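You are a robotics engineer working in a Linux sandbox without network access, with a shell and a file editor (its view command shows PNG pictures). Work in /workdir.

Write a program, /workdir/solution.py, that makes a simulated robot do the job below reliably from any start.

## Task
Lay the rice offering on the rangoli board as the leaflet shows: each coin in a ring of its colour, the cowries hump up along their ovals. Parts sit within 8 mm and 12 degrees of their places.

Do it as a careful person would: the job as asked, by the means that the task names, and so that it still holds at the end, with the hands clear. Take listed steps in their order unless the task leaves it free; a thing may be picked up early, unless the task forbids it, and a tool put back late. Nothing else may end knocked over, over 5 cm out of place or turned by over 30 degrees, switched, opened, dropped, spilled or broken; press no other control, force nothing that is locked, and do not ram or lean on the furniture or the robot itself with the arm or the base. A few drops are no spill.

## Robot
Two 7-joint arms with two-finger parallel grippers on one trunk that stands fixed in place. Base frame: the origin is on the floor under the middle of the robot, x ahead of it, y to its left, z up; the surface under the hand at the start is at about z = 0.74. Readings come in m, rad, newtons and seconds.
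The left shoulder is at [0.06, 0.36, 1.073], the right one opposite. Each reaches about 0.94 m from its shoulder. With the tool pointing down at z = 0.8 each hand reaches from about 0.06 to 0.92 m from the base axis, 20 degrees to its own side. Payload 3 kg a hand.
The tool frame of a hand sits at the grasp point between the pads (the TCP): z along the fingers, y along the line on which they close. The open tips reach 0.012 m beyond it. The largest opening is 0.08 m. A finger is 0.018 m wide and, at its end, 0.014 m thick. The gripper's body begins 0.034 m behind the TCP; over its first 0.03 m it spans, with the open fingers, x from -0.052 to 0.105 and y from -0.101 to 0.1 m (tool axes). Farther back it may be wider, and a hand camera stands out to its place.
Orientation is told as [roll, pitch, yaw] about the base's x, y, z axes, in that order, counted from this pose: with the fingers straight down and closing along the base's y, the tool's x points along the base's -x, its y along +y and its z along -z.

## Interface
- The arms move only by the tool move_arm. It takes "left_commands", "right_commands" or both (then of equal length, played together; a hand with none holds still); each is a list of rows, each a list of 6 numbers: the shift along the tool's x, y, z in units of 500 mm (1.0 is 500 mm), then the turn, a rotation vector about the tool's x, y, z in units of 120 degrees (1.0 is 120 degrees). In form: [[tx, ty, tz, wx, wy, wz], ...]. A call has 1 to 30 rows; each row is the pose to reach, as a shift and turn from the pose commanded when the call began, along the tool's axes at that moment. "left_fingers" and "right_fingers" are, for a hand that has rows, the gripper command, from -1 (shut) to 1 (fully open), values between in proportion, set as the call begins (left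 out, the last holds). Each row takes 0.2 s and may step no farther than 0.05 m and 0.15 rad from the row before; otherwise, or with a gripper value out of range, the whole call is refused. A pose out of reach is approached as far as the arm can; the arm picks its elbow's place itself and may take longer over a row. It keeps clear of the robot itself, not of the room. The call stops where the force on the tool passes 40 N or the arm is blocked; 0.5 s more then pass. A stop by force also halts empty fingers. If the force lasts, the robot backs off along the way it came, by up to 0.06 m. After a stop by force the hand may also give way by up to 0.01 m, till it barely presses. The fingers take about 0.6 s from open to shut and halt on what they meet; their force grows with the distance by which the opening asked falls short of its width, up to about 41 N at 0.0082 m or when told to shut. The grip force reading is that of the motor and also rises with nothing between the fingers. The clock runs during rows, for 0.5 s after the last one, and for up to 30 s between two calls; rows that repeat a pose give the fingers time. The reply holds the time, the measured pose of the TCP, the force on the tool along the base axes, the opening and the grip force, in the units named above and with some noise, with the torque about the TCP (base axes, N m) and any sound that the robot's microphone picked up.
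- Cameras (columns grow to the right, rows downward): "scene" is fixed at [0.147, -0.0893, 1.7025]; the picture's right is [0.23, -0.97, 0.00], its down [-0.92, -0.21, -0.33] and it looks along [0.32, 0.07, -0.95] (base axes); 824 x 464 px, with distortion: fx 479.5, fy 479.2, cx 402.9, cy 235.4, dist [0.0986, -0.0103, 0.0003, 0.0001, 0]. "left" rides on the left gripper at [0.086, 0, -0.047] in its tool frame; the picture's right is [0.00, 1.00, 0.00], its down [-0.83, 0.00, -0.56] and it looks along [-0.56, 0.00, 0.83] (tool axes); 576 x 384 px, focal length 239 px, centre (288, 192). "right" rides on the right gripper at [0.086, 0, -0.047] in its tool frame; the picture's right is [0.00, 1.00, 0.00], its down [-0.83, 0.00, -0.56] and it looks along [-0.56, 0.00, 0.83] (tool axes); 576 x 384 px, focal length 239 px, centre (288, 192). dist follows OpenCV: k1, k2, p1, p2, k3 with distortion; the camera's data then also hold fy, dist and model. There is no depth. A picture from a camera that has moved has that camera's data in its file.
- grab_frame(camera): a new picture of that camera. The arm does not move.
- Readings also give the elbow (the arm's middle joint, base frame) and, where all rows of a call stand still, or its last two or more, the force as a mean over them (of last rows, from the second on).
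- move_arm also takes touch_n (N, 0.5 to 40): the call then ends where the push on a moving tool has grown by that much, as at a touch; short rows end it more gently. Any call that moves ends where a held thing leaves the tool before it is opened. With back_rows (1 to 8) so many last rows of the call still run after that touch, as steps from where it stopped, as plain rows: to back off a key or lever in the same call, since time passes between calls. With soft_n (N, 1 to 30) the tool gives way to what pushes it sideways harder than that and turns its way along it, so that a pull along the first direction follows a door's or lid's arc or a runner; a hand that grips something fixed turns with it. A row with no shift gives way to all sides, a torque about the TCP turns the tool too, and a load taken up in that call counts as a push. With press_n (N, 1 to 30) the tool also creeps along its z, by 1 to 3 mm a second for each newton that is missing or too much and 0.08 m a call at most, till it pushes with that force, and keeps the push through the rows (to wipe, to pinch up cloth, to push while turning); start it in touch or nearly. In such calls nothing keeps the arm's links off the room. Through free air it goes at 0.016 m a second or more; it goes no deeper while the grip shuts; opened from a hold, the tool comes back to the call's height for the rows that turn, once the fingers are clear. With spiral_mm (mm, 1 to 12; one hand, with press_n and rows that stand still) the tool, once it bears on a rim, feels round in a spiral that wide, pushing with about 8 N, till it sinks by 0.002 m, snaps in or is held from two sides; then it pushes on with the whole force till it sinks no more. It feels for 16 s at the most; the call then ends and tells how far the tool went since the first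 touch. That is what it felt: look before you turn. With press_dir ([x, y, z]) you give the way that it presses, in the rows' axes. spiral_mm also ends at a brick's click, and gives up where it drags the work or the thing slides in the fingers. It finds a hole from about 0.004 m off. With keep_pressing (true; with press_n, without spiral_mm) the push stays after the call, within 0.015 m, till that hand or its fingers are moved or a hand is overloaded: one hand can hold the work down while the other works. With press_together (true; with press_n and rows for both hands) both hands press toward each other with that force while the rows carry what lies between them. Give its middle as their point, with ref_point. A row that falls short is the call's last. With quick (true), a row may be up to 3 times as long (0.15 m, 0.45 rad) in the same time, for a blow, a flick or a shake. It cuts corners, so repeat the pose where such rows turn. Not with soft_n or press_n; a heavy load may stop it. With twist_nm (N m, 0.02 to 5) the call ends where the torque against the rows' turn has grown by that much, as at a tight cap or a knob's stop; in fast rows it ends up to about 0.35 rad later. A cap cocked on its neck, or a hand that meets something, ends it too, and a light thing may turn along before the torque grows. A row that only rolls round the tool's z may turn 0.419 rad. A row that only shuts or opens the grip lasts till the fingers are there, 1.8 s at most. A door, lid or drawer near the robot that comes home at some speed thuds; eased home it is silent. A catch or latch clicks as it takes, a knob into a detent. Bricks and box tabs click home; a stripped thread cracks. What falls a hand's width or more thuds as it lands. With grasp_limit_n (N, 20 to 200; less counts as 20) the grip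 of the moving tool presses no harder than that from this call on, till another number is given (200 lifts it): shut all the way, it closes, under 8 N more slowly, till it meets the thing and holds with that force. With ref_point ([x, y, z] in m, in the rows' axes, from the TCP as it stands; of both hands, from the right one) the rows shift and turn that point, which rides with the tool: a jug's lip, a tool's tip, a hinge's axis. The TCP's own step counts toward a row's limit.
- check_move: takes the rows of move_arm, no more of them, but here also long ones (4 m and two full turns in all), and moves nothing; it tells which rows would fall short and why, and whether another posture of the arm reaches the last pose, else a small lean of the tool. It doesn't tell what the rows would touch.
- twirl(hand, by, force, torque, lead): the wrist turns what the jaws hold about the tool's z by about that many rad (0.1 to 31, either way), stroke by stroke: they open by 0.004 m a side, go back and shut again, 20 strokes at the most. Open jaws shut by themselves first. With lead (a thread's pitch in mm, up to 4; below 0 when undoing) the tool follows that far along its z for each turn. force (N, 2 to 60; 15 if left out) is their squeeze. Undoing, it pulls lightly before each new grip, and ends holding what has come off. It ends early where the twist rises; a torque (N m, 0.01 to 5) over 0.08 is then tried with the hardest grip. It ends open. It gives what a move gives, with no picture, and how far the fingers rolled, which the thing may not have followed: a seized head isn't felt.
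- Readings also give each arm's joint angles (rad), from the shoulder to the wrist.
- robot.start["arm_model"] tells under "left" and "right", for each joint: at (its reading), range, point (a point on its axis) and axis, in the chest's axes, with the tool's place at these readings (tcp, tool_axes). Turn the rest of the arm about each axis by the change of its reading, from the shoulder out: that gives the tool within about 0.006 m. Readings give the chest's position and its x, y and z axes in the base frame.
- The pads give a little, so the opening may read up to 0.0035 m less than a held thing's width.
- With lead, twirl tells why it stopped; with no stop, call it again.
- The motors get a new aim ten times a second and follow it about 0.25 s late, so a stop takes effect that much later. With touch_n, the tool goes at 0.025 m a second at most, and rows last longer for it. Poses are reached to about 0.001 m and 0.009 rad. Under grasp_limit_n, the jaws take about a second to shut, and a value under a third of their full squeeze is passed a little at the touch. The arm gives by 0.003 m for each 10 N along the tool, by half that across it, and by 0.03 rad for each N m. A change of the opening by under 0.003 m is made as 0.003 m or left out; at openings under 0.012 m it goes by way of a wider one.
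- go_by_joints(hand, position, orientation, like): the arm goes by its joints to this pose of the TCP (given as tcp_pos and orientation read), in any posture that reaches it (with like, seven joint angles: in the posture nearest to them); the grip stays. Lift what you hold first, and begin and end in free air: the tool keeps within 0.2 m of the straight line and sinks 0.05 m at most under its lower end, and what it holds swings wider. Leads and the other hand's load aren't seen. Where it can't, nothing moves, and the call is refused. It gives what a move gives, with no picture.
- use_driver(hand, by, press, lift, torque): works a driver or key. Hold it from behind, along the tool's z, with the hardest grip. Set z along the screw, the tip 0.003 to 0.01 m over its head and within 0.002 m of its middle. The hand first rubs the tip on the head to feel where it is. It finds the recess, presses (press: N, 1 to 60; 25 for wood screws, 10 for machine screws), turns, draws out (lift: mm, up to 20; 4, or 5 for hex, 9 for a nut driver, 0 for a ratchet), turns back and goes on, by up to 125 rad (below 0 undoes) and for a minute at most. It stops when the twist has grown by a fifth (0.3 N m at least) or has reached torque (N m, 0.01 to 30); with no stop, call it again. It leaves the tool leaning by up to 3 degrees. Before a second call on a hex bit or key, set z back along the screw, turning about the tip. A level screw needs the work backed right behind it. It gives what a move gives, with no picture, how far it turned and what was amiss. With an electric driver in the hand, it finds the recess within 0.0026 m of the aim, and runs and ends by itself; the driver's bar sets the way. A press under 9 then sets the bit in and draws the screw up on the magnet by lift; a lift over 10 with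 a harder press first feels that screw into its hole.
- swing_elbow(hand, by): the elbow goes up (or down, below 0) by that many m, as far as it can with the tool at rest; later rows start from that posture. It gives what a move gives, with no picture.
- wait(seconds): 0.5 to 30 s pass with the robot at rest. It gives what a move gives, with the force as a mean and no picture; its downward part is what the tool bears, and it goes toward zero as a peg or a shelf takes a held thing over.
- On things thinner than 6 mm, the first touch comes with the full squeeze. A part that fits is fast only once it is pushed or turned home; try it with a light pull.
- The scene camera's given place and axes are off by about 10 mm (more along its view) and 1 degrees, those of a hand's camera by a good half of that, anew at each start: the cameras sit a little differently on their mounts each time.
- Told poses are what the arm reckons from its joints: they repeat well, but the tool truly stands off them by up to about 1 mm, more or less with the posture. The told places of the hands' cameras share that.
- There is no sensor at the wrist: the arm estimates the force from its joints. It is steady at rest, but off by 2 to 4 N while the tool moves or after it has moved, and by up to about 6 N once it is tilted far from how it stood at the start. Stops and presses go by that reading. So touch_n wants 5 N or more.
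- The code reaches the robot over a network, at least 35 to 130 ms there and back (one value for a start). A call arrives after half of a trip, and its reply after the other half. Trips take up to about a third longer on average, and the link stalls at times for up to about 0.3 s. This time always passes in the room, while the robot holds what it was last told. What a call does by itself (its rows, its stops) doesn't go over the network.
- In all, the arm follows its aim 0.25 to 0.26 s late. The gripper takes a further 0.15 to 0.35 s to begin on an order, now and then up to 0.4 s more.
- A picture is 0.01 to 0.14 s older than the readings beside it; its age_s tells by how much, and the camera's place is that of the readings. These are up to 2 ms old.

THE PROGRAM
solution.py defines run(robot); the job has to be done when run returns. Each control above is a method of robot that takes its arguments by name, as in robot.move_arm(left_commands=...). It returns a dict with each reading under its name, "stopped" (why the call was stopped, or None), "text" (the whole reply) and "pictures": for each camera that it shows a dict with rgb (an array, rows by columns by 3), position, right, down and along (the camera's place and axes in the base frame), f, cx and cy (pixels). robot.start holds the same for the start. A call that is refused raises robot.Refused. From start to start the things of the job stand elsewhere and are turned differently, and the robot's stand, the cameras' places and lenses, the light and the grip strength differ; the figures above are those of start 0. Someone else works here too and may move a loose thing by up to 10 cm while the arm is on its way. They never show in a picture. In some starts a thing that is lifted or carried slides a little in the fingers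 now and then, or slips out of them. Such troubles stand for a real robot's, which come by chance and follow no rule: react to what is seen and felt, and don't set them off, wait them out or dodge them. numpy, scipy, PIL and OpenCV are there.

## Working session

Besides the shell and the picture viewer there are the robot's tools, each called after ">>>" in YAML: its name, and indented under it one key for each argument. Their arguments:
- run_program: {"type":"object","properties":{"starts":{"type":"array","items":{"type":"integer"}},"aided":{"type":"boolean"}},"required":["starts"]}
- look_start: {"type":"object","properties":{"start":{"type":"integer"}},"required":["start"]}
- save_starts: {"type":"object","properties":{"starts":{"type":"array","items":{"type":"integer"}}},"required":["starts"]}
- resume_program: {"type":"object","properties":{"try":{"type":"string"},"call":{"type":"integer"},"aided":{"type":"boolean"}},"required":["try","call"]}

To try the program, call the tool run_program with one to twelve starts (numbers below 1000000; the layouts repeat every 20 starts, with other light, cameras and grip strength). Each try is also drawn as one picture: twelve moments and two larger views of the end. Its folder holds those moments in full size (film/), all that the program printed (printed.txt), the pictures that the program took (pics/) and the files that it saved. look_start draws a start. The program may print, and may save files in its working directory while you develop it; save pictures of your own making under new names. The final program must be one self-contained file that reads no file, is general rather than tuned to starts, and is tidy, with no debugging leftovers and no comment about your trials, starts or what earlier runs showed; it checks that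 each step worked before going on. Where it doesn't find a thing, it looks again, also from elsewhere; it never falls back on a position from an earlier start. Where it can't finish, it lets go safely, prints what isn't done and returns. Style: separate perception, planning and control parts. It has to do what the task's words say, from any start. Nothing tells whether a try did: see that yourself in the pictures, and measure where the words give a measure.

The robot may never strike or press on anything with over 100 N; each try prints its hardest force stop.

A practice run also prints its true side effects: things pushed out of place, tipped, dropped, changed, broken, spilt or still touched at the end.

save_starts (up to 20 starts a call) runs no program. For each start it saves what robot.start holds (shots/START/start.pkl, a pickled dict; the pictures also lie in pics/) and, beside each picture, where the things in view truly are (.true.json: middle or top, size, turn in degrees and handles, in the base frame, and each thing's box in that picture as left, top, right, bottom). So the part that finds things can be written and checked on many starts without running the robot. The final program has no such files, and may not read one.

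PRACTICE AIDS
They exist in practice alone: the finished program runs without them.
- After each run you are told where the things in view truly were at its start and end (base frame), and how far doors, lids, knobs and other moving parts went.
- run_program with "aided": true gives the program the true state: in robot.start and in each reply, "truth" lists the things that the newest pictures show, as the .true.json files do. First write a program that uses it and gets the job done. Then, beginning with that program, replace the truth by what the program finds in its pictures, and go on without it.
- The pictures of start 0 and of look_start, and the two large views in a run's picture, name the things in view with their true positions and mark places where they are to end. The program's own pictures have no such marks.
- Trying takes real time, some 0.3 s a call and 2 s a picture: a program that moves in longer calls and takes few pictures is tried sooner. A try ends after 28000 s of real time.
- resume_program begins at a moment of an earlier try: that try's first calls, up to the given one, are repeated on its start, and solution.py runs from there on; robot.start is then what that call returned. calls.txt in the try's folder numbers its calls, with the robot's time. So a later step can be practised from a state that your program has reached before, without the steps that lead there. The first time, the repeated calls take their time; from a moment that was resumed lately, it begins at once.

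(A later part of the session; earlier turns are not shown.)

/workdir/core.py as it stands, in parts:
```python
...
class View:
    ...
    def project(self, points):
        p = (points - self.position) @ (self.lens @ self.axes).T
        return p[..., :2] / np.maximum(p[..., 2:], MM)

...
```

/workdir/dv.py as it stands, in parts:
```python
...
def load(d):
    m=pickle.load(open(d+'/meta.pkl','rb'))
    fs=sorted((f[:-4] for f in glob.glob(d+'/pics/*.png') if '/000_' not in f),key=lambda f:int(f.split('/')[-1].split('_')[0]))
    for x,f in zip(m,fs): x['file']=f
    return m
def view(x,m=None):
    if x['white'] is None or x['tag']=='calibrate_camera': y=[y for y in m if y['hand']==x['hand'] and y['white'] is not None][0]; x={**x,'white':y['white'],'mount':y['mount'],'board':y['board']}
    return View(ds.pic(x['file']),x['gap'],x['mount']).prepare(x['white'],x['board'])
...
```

```bash
cd /workdir && sed -n 900,1360p core.py
```

```text
            fit_in(scene, part, options[i])
            heapq.heappush(queue, (options[i].cost, i, True))


def loaded_body(part, transfer):
    """Points of the hand together with the underside of the part that it holds."""
    size = SIZES[part.kind]
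    underside = posed(np.vstack([rounded_box(size), grid((0, 0), size.length, 8 * MM, 0)[..., :2].reshape(-1, 2)
                                 * [0.7, 0.7 * size.width / size.length]]), at_height(part.pose, part.pose[2] - part.sag))
    load = (underside - transfer.pick[:3]) @ tool_axes(transfer.pick)
    return np.vstack([hand_body(transfer.grip.width, transfer.grip.width), load])


def survey_pose(scene, xy):
    return camera_at(np.add(xy, [-70 * MM, 0]), scene.board[2] + 0.27, 0, 20 * DEG)


def calibration_poses(scene, sign):
    """Views of the board from different sides and heights; the last looks down beside it."""
    middle, z = scene.board[:2], scene.board[2]
    poses = [camera_at(middle - back * heading(yaw), z + height, yaw)
             for yaw, back, height in ((0, 0.125, 0.26), (-sign * 80 * DEG, 0.11, 0.22), (sign * 45 * DEG, 0.11, 0.17))]
    return poses + [survey_pose(scene, middle + [0, sign * 0.26])]


def look_down_pose(scene, part, yaw):
    """The hand pose in which the camera looks nearly straight down on a part."""
    size, angle = SIZES[part.kind], yaw - part.pose[3]
    back = 18 * MM + max(size.length * abs(np.cos(angle)), size.width * abs(np.sin(angle)))
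    return camera_at(part.pose[:2] - back * heading(yaw), max(scene.board[2] - 5 * MM, part.pose[2]) + 137 * MM, yaw)


# ======================================================================================= control

class Arm:
    ROWS_PER_CALL = 22

    def __init__(self, robot, side):
        self.robot, self.side = robot, side
        self.mount, self.white = np.zeros(6), None
        self.read(robot.start)

    def read(self, reply):
        roll, pitch, yaw = reply[f"{self.side}_orientation"]
        self.pose = np.r_[reply[f"{self.side}_tcp_pos"], wrap(yaw + 45 * DEG) - 45 * DEG, pitch, roll]
        self.pose[:3] += FINGERTIP * tool_axes(self.pose)[:, 2]
        self.gap = reply[f"{self.side}_finger_gap"]
        self.squeeze = reply[f"{self.side}_grip_force"]
        self.stopped = reply.get("stopped")

    @property
    def dropped(self):
        return "left the tool" in (self.stopped or "")

    def rows(self, poses):
        here, rows = tool_axes(self.pose), []
        for pose in poses:
            there = tool_axes(pose)
            shift = here.T @ (pose[:3] - self.pose[:3] - FINGERTIP * (there[:, 2] - here[:, 2]))
            rows.append(np.r_[shift / 0.5, Rotation.from_matrix(here.T @ there).as_rotvec() / (120 * DEG)].tolist())
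        return rows

    def send(self, rows, gap=None, **options):
        options[f"{self.side}_commands"] = rows
        if gap is not None:
            options[f"{self.side}_fingers"] = float(np.clip(gap / 0.04 - 1, -1, 1))
        self.read(self.robot.move_arm(**options))

    def follow(self, way, gap=None, **options):
        """Go through a list of poses; True if nothing stopped the hand."""
        for first in range(0, len(way), self.ROWS_PER_CALL):
            if first and np.linalg.norm(self.pose[:3] - way[first - 1, :3]) > 8 * MM:
                return False
            self.send(self.rows(way[first:first + self.ROWS_PER_CALL]), gap, **options)
            if self.stopped:
                return False
        return True

    def move(self, pose, step=40 * MM, gap=None, **options):
        return self.follow(way_between(self.pose, pose, step, 0.13), gap, **options)

    def is_over(self, pose):
        return apart(self.pose, pose) < 2.5 * MM and abs(self.pose[3] - pose[3]) < 3 * DEG

    def reaches(self, *poses):
        legs = zip((self.pose, *poses), poses)
        way = np.vstack([way_between(start, end, 0.3, 1.0) for start, end in legs])
        return "every row is in reach" in self.robot.check_move(**{f"{self.side}_commands": self.rows(way)})["text"]

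    def feel_down(self, pose, step=2.5 * MM):
        """Sink slowly to a pose, but no farther than to a touch; True if there was one.
        The force reading is rough, so a touch counts only when it comes again at the same height."""
        for _ in range(8):
            before, rows = self.pose[2], self.rows(way_between(self.pose, pose, step, 0.13))
            self.send(rows[:28] + 2 * [rows[:28][-1]], touch_n=6)   # still rows keep watch while the arm catches up
            if self.dropped or len(rows) <= 28 and not self.stopped:
                return False
            if before - self.pose[2] < 0.7 * MM:
                break
        return True

    def set_gap(self, gap, limit=20, rows=1):
        self.send([[0.0] * 6] * rows, gap, grasp_limit_n=limit)

    def open_to(self, gap):
        for _ in range(3):
            if self.gap < gap - 3 * MM:
                self.set_gap(gap)

    def grasp(self, grip):
        """Close on a part; True if the fingers then hold something of its width."""
        if grip.soft:
            return any(self.pinch(grip.width, spare) for spare in (1.6 * MM, 1.3 * MM))
        self.set_gap(0)
        return self.holds(grip)

    def holds(self, grip):
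        return not self.dropped and abs(self.gap - grip.width) < 3.5 * MM

    def pinch(self, width, spare):
        """Hold a soft part without driving the jaws into it. They reach an opening only to about a
        millimetre, so they are set anew until they stand just clear of it, then closed by their least step."""
        aim = ask = width + spare
        for attempt in range(16):
            self.open_to(width + (7 + 4 * (attempt * 0.618 % 1)) * MM)
            self.set_gap(ask, limit=200 if attempt % 3 == 0 else 20, rows=3)
            if -0.35 * MM < self.gap - aim < (0.35 + 0.03 * attempt) * MM:
                self.set_gap(self.gap - 2.7 * MM, rows=4)
                return self.squeeze > 0.3
            ask = np.clip(ask + 0.6 * (aim - self.gap), aim - 0.4 * MM, aim + 0.6 * MM)
        return False

    def view(self):
        return View(self.robot.grab_frame(camera=self.side)["pictures"][self.side], self.gap, self.mount)


# ========================================================================= the job, step by step

class Unfinished(Exception):
    """The job cannot go on."""


class Offering:
    ATTEMPTS = 12             # for one place
    LOOK_GAP = 70 * MM
    TRAVEL_HEIGHT = 75 * MM   # of the empty hand's fingertips over the board

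    def __init__(self, robot):
        self.arms = {side: Arm(robot, side) for side in ("right", "left")}
        self.arm = self.scene = self.held = None
        self.setbacks = []
        self.attempts, self.corrections = Counter(), Counter()

    def do_all(self):
        """Take the leaflet's steps in their order. A step that cannot be done is taken up again at the end."""
        self.get_bearings()
        for _ in range(3):
            postponed = []
            while place := self.next_place(postponed):
                try:
                    self.lay(place)
                except Unfinished as trouble:
                    print(f"Postponed: {trouble}.")
                    postponed.append(place)
            self.review()
            if not self.missing():
                return

    def missing(self):
        return [place for place in LEAFLET_STEPS if self.scene is None or place not in self.scene.laid]

    def next_place(self, postponed):
        for place in self.missing():
            if place not in postponed:
                return place
            if place.kind in ("stool", "leaf"):   # all later parts rest on these
                break
        return None

    # ---- getting about

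    def travel(self, pose, gap=LOOK_GAP, low=False):
        """Take the empty hand up, across and down to a pose, or to as near above it as is safe."""
        arm, level = self.arm, 0.0
        if self.scene:
            level = passing_height(self.scene, hand_body(0, max(gap, arm.gap)), arm.pose, pose)
            if not low:
                level = max(level, self.scene.board[2] + self.TRAVEL_HEIGHT)
        if arm.pose[2] < level - 3 * MM:
            arm.move(at_height(arm.pose, level), 25 * MM)
        return arm.move(at_height(pose, max(pose[2], level)), gap=gap)

    def park(self):
        self.travel(hand_pose((0.42, np.sign(SHOULDERS[self.arm.side][1]) * 0.45), TABLE_ABOUT + 0.25))

    def use(self, side):
        """Go on with this hand, with the other one out of its way."""
        if self.arm is not self.arms[side]:
            self.arm = next(arm for arm in self.arms.values() if arm.side != side)
            self.park()
            self.arm = self.arms[side]

    def use_nearer(self, xy):
        distance = {side: apart(xy, shoulder) for side, shoulder in SHOULDERS.items()}
        if distance[self.arm.side] > min(distance.values()) + 0.1:
            self.use(min(distance, key=distance.get))

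    def look(self):
        return self.arm.view().prepare(self.arm.white, self.scene.board)

    def survey(self, xy):
        self.use_nearer(xy)
        self.travel(survey_pose(self.scene, xy), gap=0.08)
        self.scene.survey(self.look())

    # ---- finding the board and calibrating the cameras on it

    def get_bearings(self):
        for side in self.arms:
            self.use(side)
            if self.scene and self.calibrate_camera():
                continue
            if not any(self.find_board() and self.feel_board() and self.calibrate_camera() for _ in range(3)):
                raise Unfinished(f"the board was not found with the {side} camera")

    def find_board(self):
        """Look for the board from high above; True if it shows."""
        heights, yaws = TABLE_ABOUT + BOARD_THICK + np.arange(-24, 25, 8) * MM, np.arange(-135, -45, 3) * DEG
        for xy in ((0.48, -0.05), (0.45, -0.25), (0.45, 0.12), (0.58, -0.05)):
            self.travel(hand_pose(xy, TABLE_ABOUT + 0.31, 0, 15 * DEG), gap=0.08)
            score, board = spot_board(self.arm.view(), np.add(xy, [0.07, 0]), 0.25, heights, yaws)
            if score > 0.3:
                self.scene = self.scene or Scene(board, board[:2] + [LEAFLET_BEHIND, 0])
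                self.scene.board = at_height(board, TABLE_ABOUT + BOARD_THICK)
                return True
        return False

    def feel_board(self):
        """Take the board's height from a light touch on its bare middle; True if it was felt."""
        board = self.scene.board
        self.travel(hand_pose(board, board[2] + 30 * MM), gap=20 * MM)
        felt = self.arm.feel_down(hand_pose(board, board[2] - 25 * MM), 2 * MM)
        if felt:
            board[2] = self.arm.pose[2]
        return felt

    def calibrate_camera(self):
        """Fit the working camera's mount and white on the board, and survey the tray on its side;
        False if the board does not show as expected."""
        arm, scene, views = self.arm, self.scene, []
        arm.mount = np.zeros(6)
        for pose in calibration_poses(scene, np.sign(SHOULDERS[arm.side][1])):
            self.travel(pose, gap=0.08)
            views.append(arm.view())
        mount, board, share = calibrate_on_board(views, scene.board)
        if share < 0.5:
            return False
        scene.board = orient_board(views[:-1], board)
        arm.mount, arm.white = mount, paint_colour(views[:-1], scene.board, WHITE_SPOTS)
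        scene.find_leaflet(views[0].prepare(arm.white, scene.board))
        scene.survey(views[-1].prepare(arm.white, scene.board))
        return True

    def follow_board(self, view):
        """If a view shows that the board has been moved, find it anew; True if so."""
        scene = self.scene
        board, share = fit_board(view, scene.board)
        if share > 0.3 and apart(board, scene.board) < 4 * MM:
            return False
        rough = spot_board(view, scene.board, 0.11, scene.board[2:3], scene.board[3] + np.arange(-30, 31, 2) * DEG)[1]
        board, new_share = fit_board(view, rough)
        if new_share < 0.4 or apart(board, scene.board) < 4 * MM:
            return False
        scene.move_board(board)
        return True

    # ---- one step of the leaflet

    def lay(self, place):
        """One attempt at a place: find a part for it, measure it, take it there and look at the result."""
        scene = self.scene
        self.attempts[place] += 1
        if self.attempts[place] > self.ATTEMPTS:
            raise Unfinished(f"the {place.name} could not be laid")
        part = scene.part_for(place) or self.search(place)
        first = next(plan_transfers(scene, part, place, self.arm.side, self.setbacks), None)
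        if first is None:
            raise Unfinished(f"the {place.name} is out of reach")
        self.use(first.side)
        if not self.inspect(part, first):
            scene.doubts.append(part)
            self.look_again(part, part.pose)
            return
        if self.accept(part, place):
            return
        if not self.transfer(part, place):
            self.look_again(part, self.arm.pose)
            self.review()
        elif self.check(part) and self.accept(part, place) and self.attempts[place] > 1:
            self.review()

    def look_again(self, part, pose):
        self.scene.loose.remove(part)
        self.survey(pose[:2])

    def accept(self, part, place):
        """Count a part as laid if it lies well enough in its place."""
        scene = self.scene
        patient = self.corrections[place] < 2 and part.kind != "leaf"
        if part.sag or np.any(misfit(part.kind, part.pose, scene.goal(place)) > (AIMED_FIT if patient else ALLOWED_FIT)):
            return False
        scene.loose.remove(part)
        scene.laid[place] = part
        return True

    def search(self, place):
        """Look over the trays, the board and the table round them until a part for the place shows."""
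        for offset in ((0, 0.26), (0, -0.26), (0, 0), (-0.12, 0.14), (-0.12, -0.14), (0.05, 0.36), (0.05, -0.36),
                       (-0.12, 0.36), (-0.12, -0.36)):
            self.survey(self.scene.board[:2] + offset)
            part = self.scene.part_for(place)
            if part:
                return part
        raise Unfinished(f"no {place.kind} was found")

    def inspect(self, part, transfer):
        """Measure a part from above and again with the fingers over it; False if it is not there."""
        scene, views, fits = self.scene, [], []
        for close in (False, True):
            if close:
                over = part.pose[:2] + transfer.grip.shift * heading(part.pose[3])
                self.travel(hand_pose(over, block_of(part).top + 23 * MM, *transfer.pick[3:5]), low=True)
            else:
                self.travel(look_down_pose(scene, part, transfer.pick[3]))
            views.append(self.look())
            fits.append(fit_thing(views[-1], part.kind, part.pose, 16 * MM))
            if not fits[-1].seen:
                return False
            part.pose = fits[-1].pose
        z, mismatch = triangulate(views, fits)
        measured = z
        missed = any(block_of(part).distance(pose[:2]) < 0 for pose in self.setbacks)
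        z, part.sag = scene.seat(relevel(views[0], part.kind, fits[0].pose, z), trust_rests=not missed)
        first, second = (fit_thing(view, part.kind, relevel(view, part.kind, fit.pose, z), 3 * MM).pose
                         for view, fit in zip(views, fits))
        second[3] = first[3] + wrap(second[3] - first[3], np.pi)
        part.pose = (first + second) / 2
        return mismatch < 5 * MM and z - measured < 8 * MM

    def check(self, part):
        """Look at a part that has just been set down; False if it does not show there."""
        self.travel(at_height(self.arm.pose, part.pose[2] + 65 * MM))
        view = self.look()
        self.follow_board(view)
        fit = fit_thing(view, part.kind, part.pose, 12 * MM)
        if fit.seen:
            part.pose = fit.pose
        return fit.seen

    def transfer(self, part, place):
        """Pick a part up and set it down at or toward its place; False if it was not held to the end."""
        self.corrections[place] += apart(part.pose, self.scene.goal(place)) < 15 * MM
        for transfer in itertools.islice(plan_transfers(self.scene, part, place, self.arm.side, self.setbacks), 40):
            self.use(transfer.side)
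            if self.arm.reaches(transfer.pick, transfer.put):
                return self.pick_up(part, transfer) and self.carry(part, transfer) and self.set_down(part, transfer)
        raise Unfinished(f"the {place.name} is out of reach")

    def pick_up(self, part, transfer):
        arm, pick = self.arm, transfer.pick
        above = at_height(pick, block_of(part).top + part.sag + 15 * MM)
        self.travel(above, transfer.opening, low=apart(arm.pose, pick) < 30 * MM)
        if arm.feel_down(at_height(pick, pick[2] - 2 * MM * transfer.touch_down), 2 * MM):
            arm.move(at_height(arm.pose, arm.pose[2] + 0.4 * MM))
        elif transfer.touch_down:
            arm.move(pick)
        if arm.is_over(pick) and arm.pose[2] < max(transfer.highest, pick[2] + 2.5 * MM):
            if arm.grasp(transfer.grip):
                self.held = transfer
                return True
            arm.open_to(transfer.opening)
        self.setbacks.append(pick)
        return False

    def carry(self, part, transfer):
        arm, scene, body = self.arm, self.scene, loaded_body(part, transfer)
        for _ in range(3):
            way = carrying_way(scene, body, arm.pose, transfer.put, part)
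            if not (arm.move(way[0], 15 * MM) and arm.follow(way[1:]) and arm.holds(transfer.grip)):
                self.let_go()
                return False
            view, board = self.look(), scene.board
            if not self.follow_board(view):
                break
            transfer.put, transfer.goal = (moved_along(pose, board, scene.board) for pose in (transfer.put, transfer.goal))
        if part.kind == "leaf" and not part.sag:
            self.aim_leaf(view, part, transfer)
        return True

    def aim_leaf(self, view, leaf, transfer):
        """Allow for how the leaf really lies in the fingers, since it is hard to take from the stool again."""
        expected = at_height(transfer.goal, self.arm.pose[2] - min(transfer.pick[2] - leaf.pose[2], 0))
        fit = fit_thing(view, "leaf", expected, 12 * MM)
        if fit.seen:
            transfer.put = moved_along(transfer.put, fit.pose, transfer.goal)
            self.arm.move(at_height(transfer.put, self.arm.pose[2]))

    def set_down(self, part, transfer):
        arm = self.arm
        arm.feel_down(transfer.put, 2 * MM)
        arm.open_to(min(transfer.grip.width + RELEASE, 0.08))
        self.held, part.pose, part.sag = None, transfer.goal, 0.0
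        return True

    def let_go(self):
        """Put down gently whatever the hand still holds, and open it."""
        arm, transfer = self.arm, self.held
        if transfer and arm.holds(transfer.grip):
            z = max(self.scene.levels(arm.pose[:2])) + max(transfer.put[2] - transfer.goal[2], 0)
            arm.feel_down(at_height(arm.pose, z), 2 * MM)
            arm.open_to(transfer.grip.width + RELEASE)
        self.held = None

    # ---- the end

    def review(self):
        """Look over the board, and count as loose again what no longer shows in its place."""
        scene = self.scene
        if not scene.laid:
            return
        self.travel(survey_pose(scene, scene.board[:2]), gap=0.08)
        view = self.look()
        if self.follow_board(view):
            view = self.look()
        for place in [place for place, part in scene.laid.items() if not scene.is_covered(part)]:
            fit = fit_thing(view, place.kind, scene.goal(place), 12 * MM)
            if not fit.seen or np.any(misfit(fit.kind, fit.pose, scene.goal(place)) > ALLOWED_FIT):
                scene.loose.append(scene.laid.pop(place))

    def finish(self):
        if self.arm:
            self.let_go()
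            self.park()


def run(robot):
    job = Offering(robot)
    try:
        job.do_all()
    except (Unfinished, robot.Refused) as trouble:
        print(f"Stopped: {trouble}.")
    finally:
        job.finish()
    missing = [place.name for place in job.missing()]
    print("Not done: " + ", ".join(missing) + "." if missing else "The offering is laid.")
```

```bash
cd /workdir && cat dev_tail.py drop_tail.py col_tail.py mk.sh dv.py t14.py
```

```text
# ================= DEV ONLY
import sys as _sys, pickle as _pk, time as _tm, traceback as _tb
_log = None; _meta = []; _T = {}; _S = dict(clock=0)
_KIND = {'gold': 'gold coin', 'silver': 'silver coin', 'cowrie': 'cowrie', 'stool': 'stool', 'betel': 'leaf', 'cup': 'cup', 'blossom': 'blossom', 'board': 'board', 'shell tray': 'shell tray', 'flower tray': 'flower tray', 'leaflet': 'leaflet'}
def _L(*a): print('%4d' % _S['clock'], *a, file=_log); _log.flush()
def _p(p): return '(%.1f %.1f %.1f %.0f%s)' % (*(np.array(p[:3]) * 1e3), p[3] / DEG, ' lean%.0f' % (p[4] / DEG) if len(p) > 4 and abs(p[4]) > .03 else '')
def _truth(kind, p):
    T = [t for t in _S.get('truth') or [] if t['kind'] == kind]
    if not T: return ''
    t = min(T, key=lambda t: apart(t['centre'], p)); e = (np.array(p[:2]) - t['centre'][:2]) * 1e3
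    y = ' dyaw %.0f' % (wrap(p[3] - t['yaw'] * DEG, SYMMETRY.get(kind, np.pi)) / DEG) if kind in SYMMETRY or kind in TRAYS + ('board',) else ''
    return '| err %.1f %.1f z%.0f%s%s' % (*e, t['foot_top_z'][0] * 1e3, y, ' TILT %d' % t['tilt'] if t['tilt'] > 8 else '')
class _Robot:
    def __init__(s, r): s.r = r; s.start = r.start; s.Refused = r.Refused; s.n = 0
    def move_arm(s, **k):
        r = s.r.move_arm(**k); s.n += 1; _S['clock'] = r['clock']; h = 'left' if 'left_commands' in k else 'right'
        if r['stopped']: _L('     stop', r['stopped'][-400:][:130].split('hand)')[-1][:42], 'z%.1f' % (r[h + '_tcp_pos'][2] * 1e3 - 12), 'F', r[h + '_contact_force'])
        return r
    def check_move(s, **k):
        r = s.r.check_move(**k); s.n += 1
        if 'every row is in reach' not in r['text']: _L('     unreach', r['text'][:200].replace('\n', '|'))
        return r
    def grab_frame(s, camera):
        r = s.r.grab_frame(camera=camera); s.n += 1; t = r.get('truth'); t = t['things'] if isinstance(t, dict) else t
        for x in t or []: x['kind'] = ([v for k, v in _KIND.items() if k in x['name']] + ['other'])[0]
        _S['truth'] = t; j = _S['job']; a = j.arms[camera]
        _meta.append(dict(call=s.n, hand=camera, truth=t, gap=a.gap, pose=a.pose.copy(), mount=a.mount.copy(), white=a.white, tag=[f.name for f in _tb.extract_stack() if f.name not in ('look', 'view', 'grab_frame', 'w')][-1], board=None if j.scene is None else j.scene.board.copy(), fits=[]))
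        return r
def _wrap(owner, name, after=None, before=None):
    f = getattr(owner, name) if not isinstance(owner, dict) else owner[name]
    def w(*a, **k):
        if before: before(*a, **k)
        r = f(*a, **k)
        if after: after(r, *a, **k)
        return r
    if isinstance(owner, dict): owner[name] = w
    else: setattr(owner, name, w)
def _fit(r, view, kind, guess, half):
    if half > 8 * MM:
        _meta[-1]['fits'].append((kind, guess.copy(), half, r.pose.copy(), r.score))
        _L('   fit %s #%d %s %s %.2f%s' % (_meta[-1]['tag'], _meta[-1]['call'], kind, _p(r.pose), r.score, '' if r.seen else ' UNSEEN'), _truth(kind, r.pose))
_wrap(globals(), 'fit_thing', _fit)
_wrap(globals(), 'triangulate', lambda r, *a: _L('   tri z %.1f mismatch %.1f' % (r[0] * 1e3, r[1] * 1e3)))
_wrap(globals(), 'fit_board', lambda r, v, b, *a: _meta[-1]['tag'] in ('carry', 'check', 'review') and _L('   board share %.2f shift %.1f' % (r[1], apart(r[0], b) * 1e3)))
_wrap(Scene, 'survey', lambda r, s, v: _L(' SURVEY #%d' % _meta[-1]['call'], *['%s%s%.2f%s;' % (p.kind[:6], _p(p.pose), p.score, _truth(p.kind, p.pose)) for p in s.trays + s.loose]))
_wrap(Offering, '__init__', lambda r, j, rb: _S.update(job=j))
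_wrap(Offering, 'lay', before=lambda j, p: _L('==', p.name, _p(j.scene.goal(p))))
_wrap(Offering, 'calibrate_camera', lambda r, j: _L('CAL', r, 'leaflet', np.round(j.scene.leaflet * 1e3), j.arm.side, _p(j.scene.board), _truth('board', j.scene.board), np.round(j.arm.mount[:3] * 1e3)))
_wrap(Offering, 'inspect', lambda r, j, p, t: _L('  inspect', r, _p(p.pose), 'SAG %.0f' % (p.sag * 1e3) if p.sag else '', _truth(p.kind, p.pose)))
_wrap(Offering, 'pick_up', lambda r, j, p, t: _L('  pick', r or 'FAILED', _p(j.arm.pose), 'gap %.1f %.1fN' % (j.arm.gap * 1e3, j.arm.squeeze)),
      lambda j, p, t: _L('  plan', t.side, _p(t.pick), _p(t.put), 'open %.0f cost %.1f' % (t.opening * 1e3, t.cost), 'touchdown' * bool(t.touch_down)))
_wrap(Offering, 'carry', lambda r, j, p, t: _L('  carry', r or 'LOST', _p(j.arm.pose), 'gap %.1f %.1fN' % (j.arm.gap * 1e3, j.arm.squeeze)))
_wrap(Offering, 'set_down', lambda r, j, p, t: _L('  put', _p(j.arm.pose), 'gap %.1f' % (j.arm.gap * 1e3)))
_wrap(Offering, 'accept', lambda r, j, p, pl: (r or apart(p.pose, j.scene.goal(pl)) < .02) and _L('  accept' if r else '  REJECT', np.round(misfit(p.kind, p.pose, j.scene.goal(pl)) / [MM, DEG], 1)))
_wrap(Arm, 'set_gap', lambda r, a, gap, limit=20, rows=1: rows > 1 and _L('     ask %.1f (%d) -> %.1f %.1fN' % (gap * 1e3, limit, a.gap * 1e3, a.squeeze)))
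_wrap(Arm, 'follow', lambda r, a, way, *x, **k: r and np.linalg.norm(a.pose[:3] - way[-1][:3]) > .004 and _L('     short', _p(way[-1]), _p(a.pose)))
_run = run
def run(robot):
    global _log
    _log = open('log.txt', 'w'); t0 = _tm.process_time(); rb = _Robot(robot)
    try: _run(rb)
    except Exception: _L(_tb.format_exc()); print('CRASH', _tb.format_exc()[-300:])
    _L('END calls', rb.n, 'cpu %.0f' % (_tm.process_time() - t0), 'missing', [p.name for p in _S['job'].missing()])
    _pk.dump(_meta, open('meta.pkl', 'wb'))


# ================= DEV ONLY: the fingers open on the way, to practise recovery
_DROP = dict(p=0.5, kinds=None, rng=None, done=Counter())
_follow = Arm.follow
def _dropping(a, way, gap=None, **k):
    j = _S['job']
    if _DROP['rng'] is None: _DROP['rng'] = np.random.default_rng(int(abs(a.robot.start['left_tcp_pos'][0]) * 1e4) + int(np.asarray(a.robot.start['pictures']['scene']['rgb'], int).sum() % 1000))
    rng = _DROP['rng']; place = _S.get('place')
    if _sys._getframe(1).f_code.co_name == 'carry' and len(way) > 5 and not _DROP['done'][place]:
        _DROP['done'][place] += 1
        if (_DROP['kinds'] is None or place.kind in _DROP['kinds']) and rng.random() < _DROP['p']:
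            n = rng.integers(0, len(way) - 3)
            if n and not _follow(a, way[:n]): return False
            a.send(a.rows(way[n:n + 4]), min(a.gap + .012, .08)); _L('  DROP', place.kind, _p(way[n + 1]), _p(a.pose))
            return False
    return _follow(a, way, gap, **k)
Arm.follow = _dropping
_wrap(Offering, 'lay', before=lambda j, p: _S.update(place=p))
# collect pictures of dropped parts
def _dropping(a, way, gap=None, **k):
    j = _S['job']
    if _DROP['rng'] is None: _DROP['rng'] = np.random.default_rng(int(np.asarray(a.robot.start['pictures']['scene']['rgb'], int).sum() % 100000))
    rng = _DROP['rng']; place = _S.get('place')
    if _sys._getframe(1).f_code.co_name == 'carry' and len(way) > 5 and not _DROP['done'][place]:
        _DROP['done'][place] += 1
        if rng.random() < (.6 if place.kind in COINS + ('stool', 'leaf') else 1):
            n = rng.integers(0, len(way) - 3)
            if rng.random() < .5: n = int(np.clip(np.argmin(np.abs(j.scene.floors()[0].distance(way[:, :2]) - rng.uniform(-.005, .06))) - 1, 0, len(way) - 4))
            if n and not _follow(a, way[:n]): return False
            a.send(a.rows(way[n:n + 4]), min(a.gap + .012, .08)); _L('  DROP', place.kind, _p(way[n + 1]), _p(a.pose)); _S['drop'] = way[n + 1]
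            return False
    return _follow(a, way, gap, **k)
Arm.follow = _dropping
def examine(j, t):
    for yaw in (85, -5, -95, -180)[::1 if j.arm.pose[3] > -.8 else -1]:
        j.travel(camera_at(np.array(t['centre'][:2]) + _DROP['rng'].normal(0, .005, 2) - .1 * heading(yaw * DEG), max(j.scene.board[2], t['centre'][2] - .01) + .135, yaw * DEG), gap=.08); j.look(); _meta[-1]['target'] = t
_again = Offering.look_again
def _look_again(j, part, pose):
    _again(j, part, pose)
    d = _S.pop('drop', None)
    if d is None: return
    T = [t for t in _S['truth'] if t['kind'] == part.kind and not any(apart(t['centre'], p.pose) < .008 for p in j.scene.laid.values() if p.kind == part.kind)]
    t = min(T, key=lambda t: apart(t['centre'], d) - t['tilt'] * .002); _meta[-1]['target'] = t; _meta[-1]['scene'] = _pk.dumps((j.scene.board, [(x.kind, x.pose) for x in j.scene.trays], [(p.kind, p.pose) for p in j.scene.laid.values()]))
    _L('  LANDED', t['kind'], t['centre'], t['tilt'])
    if t['tilt'] > 5 or _DROP['rng'].random() < .15: examine(j, t)
    if t['tilt'] > 12 and part.kind not in ('stool', 'leaf'):
        j.scene.loose = [p for p in j.scene.loose if apart(p.pose, t['centre']) > .025]
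        j.scene.laid[_S['place']] = Thing(part.kind, np.r_[t['centre'][:2], t['centre'][2] - .005, 0])
Offering.look_again = _look_again
Offering.review = lambda j: None
Offering.ATTEMPTS = 4
def _search(j, place):
    j.survey(j.scene.board[:2] + [0, .26 if place.kind in COINS + ('cowrie',) else -.26])
    if not j.scene.part_for(place): j.attempts[place] = 9; raise Unfinished('none')
    return j.scene.part_for(place)
Offering.search = _search
_pf = Scene.part_for
def _part_for(s, place):
    s.loose = [p for p in s.loose if p.score > .6 or p.pose[0] > .3]
    return _pf(s, place)
Scene.part_for = _part_for
#!/bin/bash
cd /workdir; cat core.py dev_tail.py $1 > solution.py; python -c "import solution"
"""dev helpers for runs made with dev_tail.py"""
from core import *; import pickle,glob,json,ds
def load(d):
    m=pickle.load(open(d+'/meta.pkl','rb'))
    fs=sorted((f[:-4] for f in glob.glob(d+'/pics/*.png') if '/000_' not in f),key=lambda f:int(f.split('/')[-1].split('_')[0]))
    for x,f in zip(m,fs): x['file']=f
    return m
def view(x,m=None):
    if x['white'] is None or x['tag']=='calibrate_camera': y=[y for y in m if y['hand']==x['hand'] and y['white'] is not None][0]; x={**x,'white':y['white'],'mount':y['mount'],'board':y['board']}
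    return View(ds.pic(x['file']),x['gap'],x['mount']).prepare(x['white'],x['board'])
def at(m,call): return [x for x in m if x['call']==call][0]
def show(v,things=(),scale=2,colour=(255,0,0)):
    im=cv2.resize(np.clip(v.rgb,0,255).astype(np.uint8),None,fx=scale,fy=scale,interpolation=cv2.INTER_CUBIC)
    for kind,pose in things:
        h=cv2.convexHull(np.float32((v.project(posed(LOOKS[kind].shape,pose))+.5)*scale-.5)); cv2.polylines(im,[np.round(h*16).astype(np.int32)],True,colour,1,cv2.LINE_AA,4)
    return im
def crop(v,p,size=.05,n=200,z=None):
    g=grid(p,size,2*size/n,p[2] if z is None else z); return np.clip(v.sample(v.rgb,g),0,255).astype(np.uint8)[:n,:n]
from dv import *
def sheet(cases,name,cols=6,n=230):
    ims=[]
    for run,call,kind,near in cases:
        m=load('runs/'+run); x=at(m,call); v=view(x,m)
        T=[t for y in m if abs(y['call']-call)<12 for t in y['truth'] or [] if t['kind']==kind]; t=min(T,key=lambda t:apart(t['centre'],np.array(near)*1e-3))
        c=v.project(np.array(t['centre'])); d=np.linalg.norm(t['centre']-v.position); r=max(SIZES[kind].length*1.4,.04)/d*239
        M=np.array([[n/2/r,0,n/2-c[0]*n/2/r],[0,n/2/r,n/2-c[1]*n/2/r]]); im=cv2.warpAffine(np.clip(v.rgb,0,255).astype(np.uint8),M,(n,n),flags=cv2.INTER_CUBIC)
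        cv2.putText(im,'%s #%d t%d'%(run[-2:],call,t['tilt']),(2,14),0,.5,(255,255,0),1); ims.append(im)
    while len(ims)%cols: ims.append(ims[0]*0)
    cv2.imwrite(name,np.vstack([np.hstack(ims[i:i+cols]) for i in range(0,len(ims),cols)])[...,::-1])
if __name__=='__main__':
    sheet([('021_start74',309,'cup',(410,-140)),('021_start74',367,'cup',(410,-140)),('021_start74',369,'cup',(410,-140)),('021_start76',340,'cup',(449,-126)),('021_start77',367,'cup',(427,-167)),('021_start77',369,'cup',(427,-167)),
    ('021_start75',95,'silver coin',(587,46)),('021_start75',97,'silver coin',(587,46)),('021_start76',193,'cowrie',(527,119)),('021_start77',195,'cowrie',(400,60)),('021_start77',199,'gold coin',(403,68)),('021_start76',400,'blossom',(438,-216)),
    ('021_start75',291,'leaf',(530,-210)),('021_start75',300,'leaf',(530,-210)),('021_start75',302,'leaf',(530,-210)),('021_start75',293,'silver coin',(618,-183)),('021_start75',340,'cowrie',(523,-178)),('021_start75',342,'cowrie',(523,-178))],'v/a.png')
```

```bash
cd /workdir
cat > t15.py <<'E'
from dv import *
import glob
cases=[]
for d in sorted(glob.glob('runs/022_start*')):
    m=load(d); T=[x for x in m if 'target' in x]
    cur=None
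    for x in T:
        if 'scene' in x: cur=dict(run=d[5:],survey=x,views=[],t=x['target']); cases.append(cur)
        else: cur['views'].append(x)
pickle.dump(cases,open('cases.pkl','wb'))
print(cases[0]['t'])
for i,c in enumerate(cases):
    if c['views']: t=c['t']; print(i,c['run'][-2:],t['kind'],t['tilt'],np.round(np.array(t['centre'])*1e3).astype(int),end=' | ')
E
python t15.py
```

```text
{'name': 'large gold coin', 'centre': [0.641, 0.134, 0.741], 'size': [0.032, 0.032, 0.003], 'yaw': -58.0, 'tilt': 0, 'foot_top_z': [0.74, 0.743], 'kind': 'gold coin'}
2 78 silver coin 32 [508 182 755] | 3 78 cowrie 20 [633 167 758] | 4 78 cowrie 28 [514 157 758] | 5 78 stool 17 [ 583 -128  767] | 7 78 cup 23 [ 481 -205  764] | 8 78 blossom 90 [ 527 -154  753] | 9 78 blossom 180 [ 465 -159  748] | 11 79 silver coin 28 [412  34 749] | 12 79 cowrie 0 [556 -16 769] | 14 79 cowrie 38 [414  57 759] | 15 79 leaf 6 [ 470 -319  754] | 17 80 silver coin 29 [491 131 749] | 18 80 cowrie 20 [614 155 758] | 19 80 cowrie 28 [553 152 759] | 20 80 cowrie 26 [517 159 757] | 24 80 blossom 180 [ 482 -218  753] | 27 81 cowrie 127 [645 116 749] | 28 81 cowrie 0 [507 169 753] | 29 81 stool 11 [ 546 -191  768] | 30 82 gold coin 17 [495 248 751] | 34 82 cowrie 122 [478 170 752] | 35 82 cowrie 11 [392  96 770] | 37 82 leaf 8 [ 481 -192  753] | 38 82 cup 84 [ 415 -194  765] | 39 82 blossom 180 [ 528 -156  748] | 40 82 blossom 90 [ 446 -134  753] | 41 83 gold coin 18 [501 347 751] | 43 83 silver coin 16 [430 262 751] | 46 83 cowrie 0 [487 210 749] | 47 83 stool 21 [515 -68 780] | 48 84 gold coin 19 [574 204 752] | 50 84 silver coin 9 [590 195 757] | 51 84 silver coin 24 [458 176 748] | 52 84 cowrie 26 [552 218 757] | 56 84 leaf 6 [ 532 -197  754] | 59 84 blossom 180 [446 -84 768] | 61 85 silver coin 21 [537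 249 752] | 68 86 gold coin 29 [692 194 749] | 69 86 gold coin 23 [544 188 752] | 74 86 leaf 22 [630 -99 767] | 75 87 gold coin 0 [376 202 746] | 76 87 cowrie 11 [571  52 770] | 77 87 cowrie 0 [390 134 761] | 78 87 cowrie 122 [482 127 747] | 80 87 cup 0 [ 418 -229  759] | 82 87 blossom 0 [ 438 -219  753] | 87 88 stool 12 [ 662 -127  768] | 88 89 gold coin 30 [402 119 749] | 89 89 cowrie 27 [534 176 759] | 90 89 cowrie 32 [434 149 759] | 91 89 cowrie 0 [483 125 749] | 93 89 leaf 2 [ 481 -159  757] | 
```

```bash
cd /workdir && cat > t16.py <<'E'
from dv import *
cases=pickle.load(open('cases.pkl','rb'))
def tile(v,c,r,n=150,polys=()):
    px=v.project(np.array(c)); d=np.linalg.norm(c-v.position); r=r/d*239
    M=np.array([[n/2/r,0,n/2-px[0]*n/2/r],[0,n/2/r,n/2-px[1]*n/2/r]]); im=cv2.warpAffine(np.clip(v.rgb,0,255).astype(np.uint8),M,(n,n),flags=cv2.INTER_CUBIC)
    for p,col in polys:
        h=cv2.convexHull(np.float32(v.project(p)@M[:,:2].T+M[:,2])); cv2.polylines(im,[np.round(h*16).astype(np.int32)],True,col,1,cv2.LINE_AA,4)
    return im
def save(rows,name,per=1):
    rows=[np.hstack(r) for r in rows]
    while len(rows)%per: rows.append(rows[0]*0)
    cv2.imwrite(name,np.vstack([np.hstack(rows[i:i+per]) for i in range(0,len(rows),per)])[...,::-1])
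if __name__=='__main__':
    rows=[]
    for i in (7,38,80,82,8,40,9,24,27,34,78,14):
        c=cases[i]; r=[tile(view(x),np.array(c['t']['centre']),.032,170) for x in c['views']]
        cv2.putText(r[0],'%d t%d'%(i,c['t']['tilt']),(2,14),0,.5,(255,255,0),1); rows.append(r)
    save(rows,'v/a.png',2)
E
python t16.py
```

```text
(no output)
```

View /workdir/v/a.png

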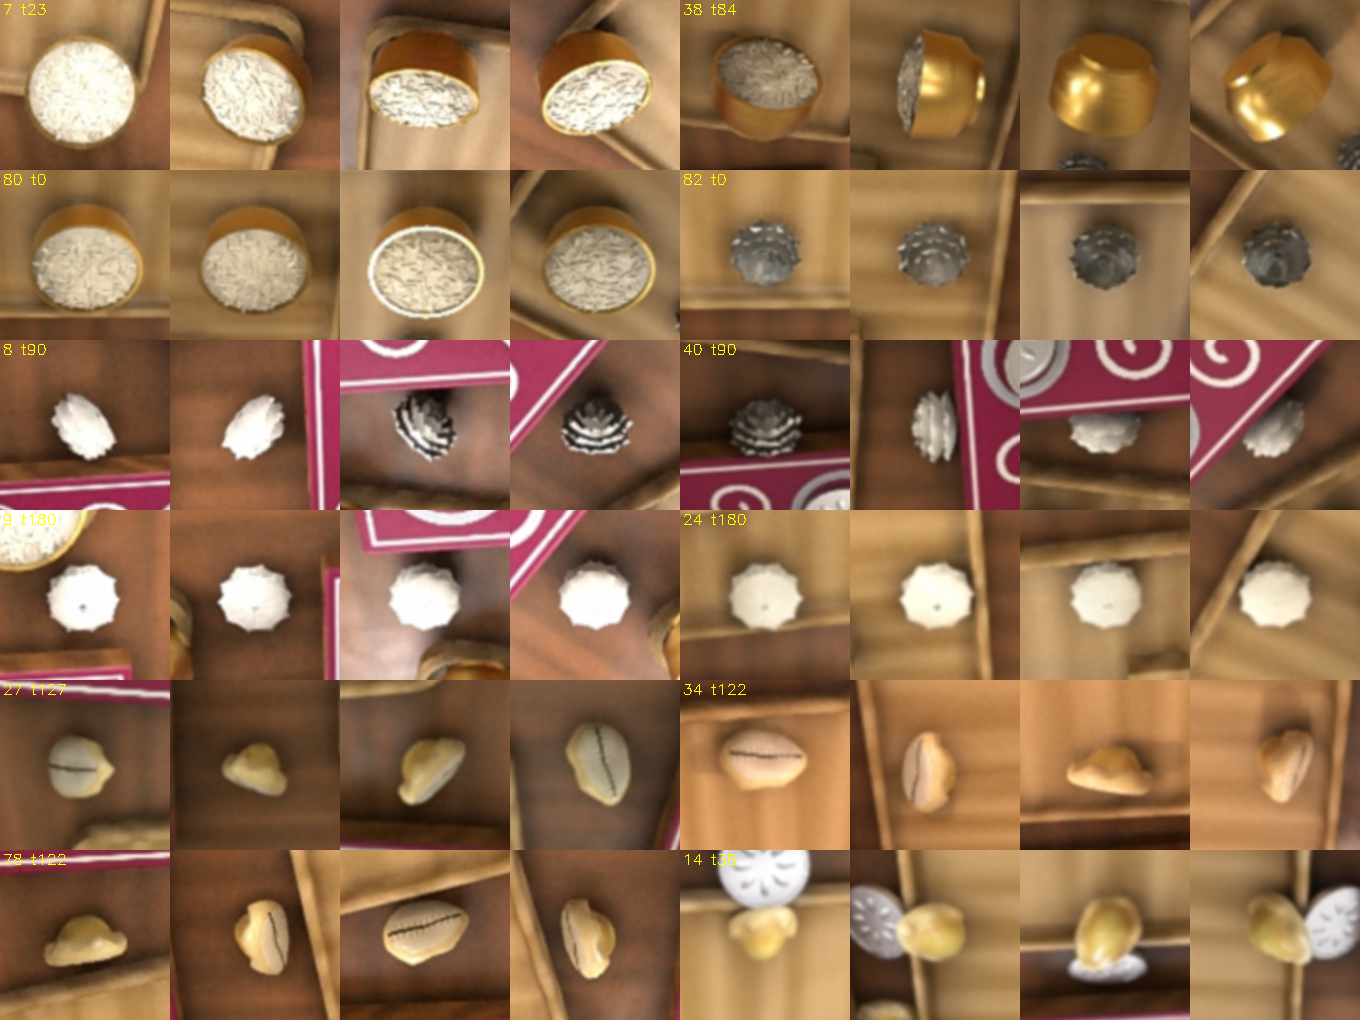

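```bash
cd /workdir && cat > t17.py <<'E'
from t16 import *
def col(i,k,pts):
    c=cases[i]; v=view(c['views'][k]); cc=np.array(c['t']['centre']); px=v.project(cc); r=.032/np.linalg.norm(cc-v.position)*239
    out=[]
    for x,y in pts:
        u=px+(np.array([x%170,y%170])-85)/85*r; out.append(np.round(cv2.getRectSubPix(v.colour,(1,1),tuple(map(float,u)))[0,0].astype(float),2).tolist())
    return out
print('cup side',col(7,2,[(425,50),(390,60),(460,62)]),col(7,3,[(570,52)]),col(80,0,[(85,215),(50,228)]),col(80,2,[(425,215)]),col(38,0,[(765,125),(730,105)]),col(38,1,[(940,85),(940,50),(965,100)]),col(38,2,[(1105,50),(1105,115),(1070,80),(1140,90)]),col(38,3,[(1290,70),(1250,100)]))
print('rice',col(38,0,[(765,75),(740,70)]),col(38,1,[(910,85)]))
print('cowrie under',col(27,0,[(72,752),(72,783)]),col(27,3,[(590,770),(618,755)]),col(34,0,[(760,740),(760,767)]),col(34,1,[(910,770)]),col(78,2,[(425,915),(425,940)]),col(78,1,[(265,940)]))
print('cowrie hump',col(27,1,[(260,755),(245,775)]),col(34,2,[(1115,755),(1110,780)]),col(78,0,[(85,925),(85,950)]),col(14,1,[(940,930),(910,930)]),col(14,2,[(1105,925)]),col(14,3,[(1275,925)]))
print('blossom base',col(8,0,[(85,425)]),col(40,2,[(1105,435)]),col(40,3,[(1275,430)]),col(24,0,[(765,590)]),col(9,0,[(85,590)]))
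print('blossom top',col(8,2,[(428,422)]),col(8,3,[(597,425)]),col(40,0,[(765,420)]),col(40,1,[(930,425)]),col(82,0,[(765,255)]),col(82,2,[(1105,258)]))
E
python t17.py
```

```text
cup side [[0.7, 1.07, -1.71], [0.59, 1.21, -1.54], [0.56, 1.13, -1.54]] [[0.65, 1.27, -1.73]] [[0.4, 0.9, -1.06], [0.36, 0.77, -1.15]] [[0.41, 0.97, -1.28]] [[0.25, 0.63, -0.87], [0.39, 0.6, -1.02]] [[0.19, 0.65, -0.49], [0.43, 1.05, -1.29], [0.25, 0.7, -0.84]] [[0.41, 1.13, -1.39], [0.23, 0.68, -1.07], [0.15, 0.53, -0.43], [0.29, 0.73, -0.83]] [[0.3, 0.7, -0.79], [0.12, 0.54, -0.24]]
rice [[0.06, 0.16, -0.55], [0.08, 0.16, -0.75]] [[0.06, 0.14, -0.61]]
cowrie under [[0.07, 0.14, -0.42], [0.06, 0.14, -0.28]] [[0.06, 0.13, -0.26], [0.08, 0.14, -0.43]] [[0.06, 0.14, -0.17], [0.05, 0.11, 0.01]] [[0.06, 0.14, -0.19]] [[0.09, 0.19, -0.46], [0.08, 0.16, -0.22]] [[0.08, 0.16, -0.11]]
cowrie hump [[0.24, 0.68, -0.8], [0.13, 0.33, -0.23]] [[0.22, 0.69, -0.63], [0.11, 0.33, -0.12]] [[0.18, 0.63, -0.87], [0.11, 0.32, -0.3]] [[0.17, 0.57, -0.39], [0.12, 0.33, -0.23]] [[0.14, 0.6, -0.48]] [[0.2, 0.6, -0.65]]
blossom base [[0.0, 0.03, -0.01]] [[0.01, 0.02, -0.26]] [[0.01, 0.02, -0.35]] [[0.0, 0.03, 0.05]] [[-0.0, -0.0, 0.0]]
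blossom top [[0.07, 0.1, -0.79]] [[0.05, 0.1, -0.73]] [[0.02, 0.07, -1.01]] [[-0.01, 0.02, -0.13]] [[-0.0, 0.02, -0.75]] [[0.02, 0.08, -1.29]]
```

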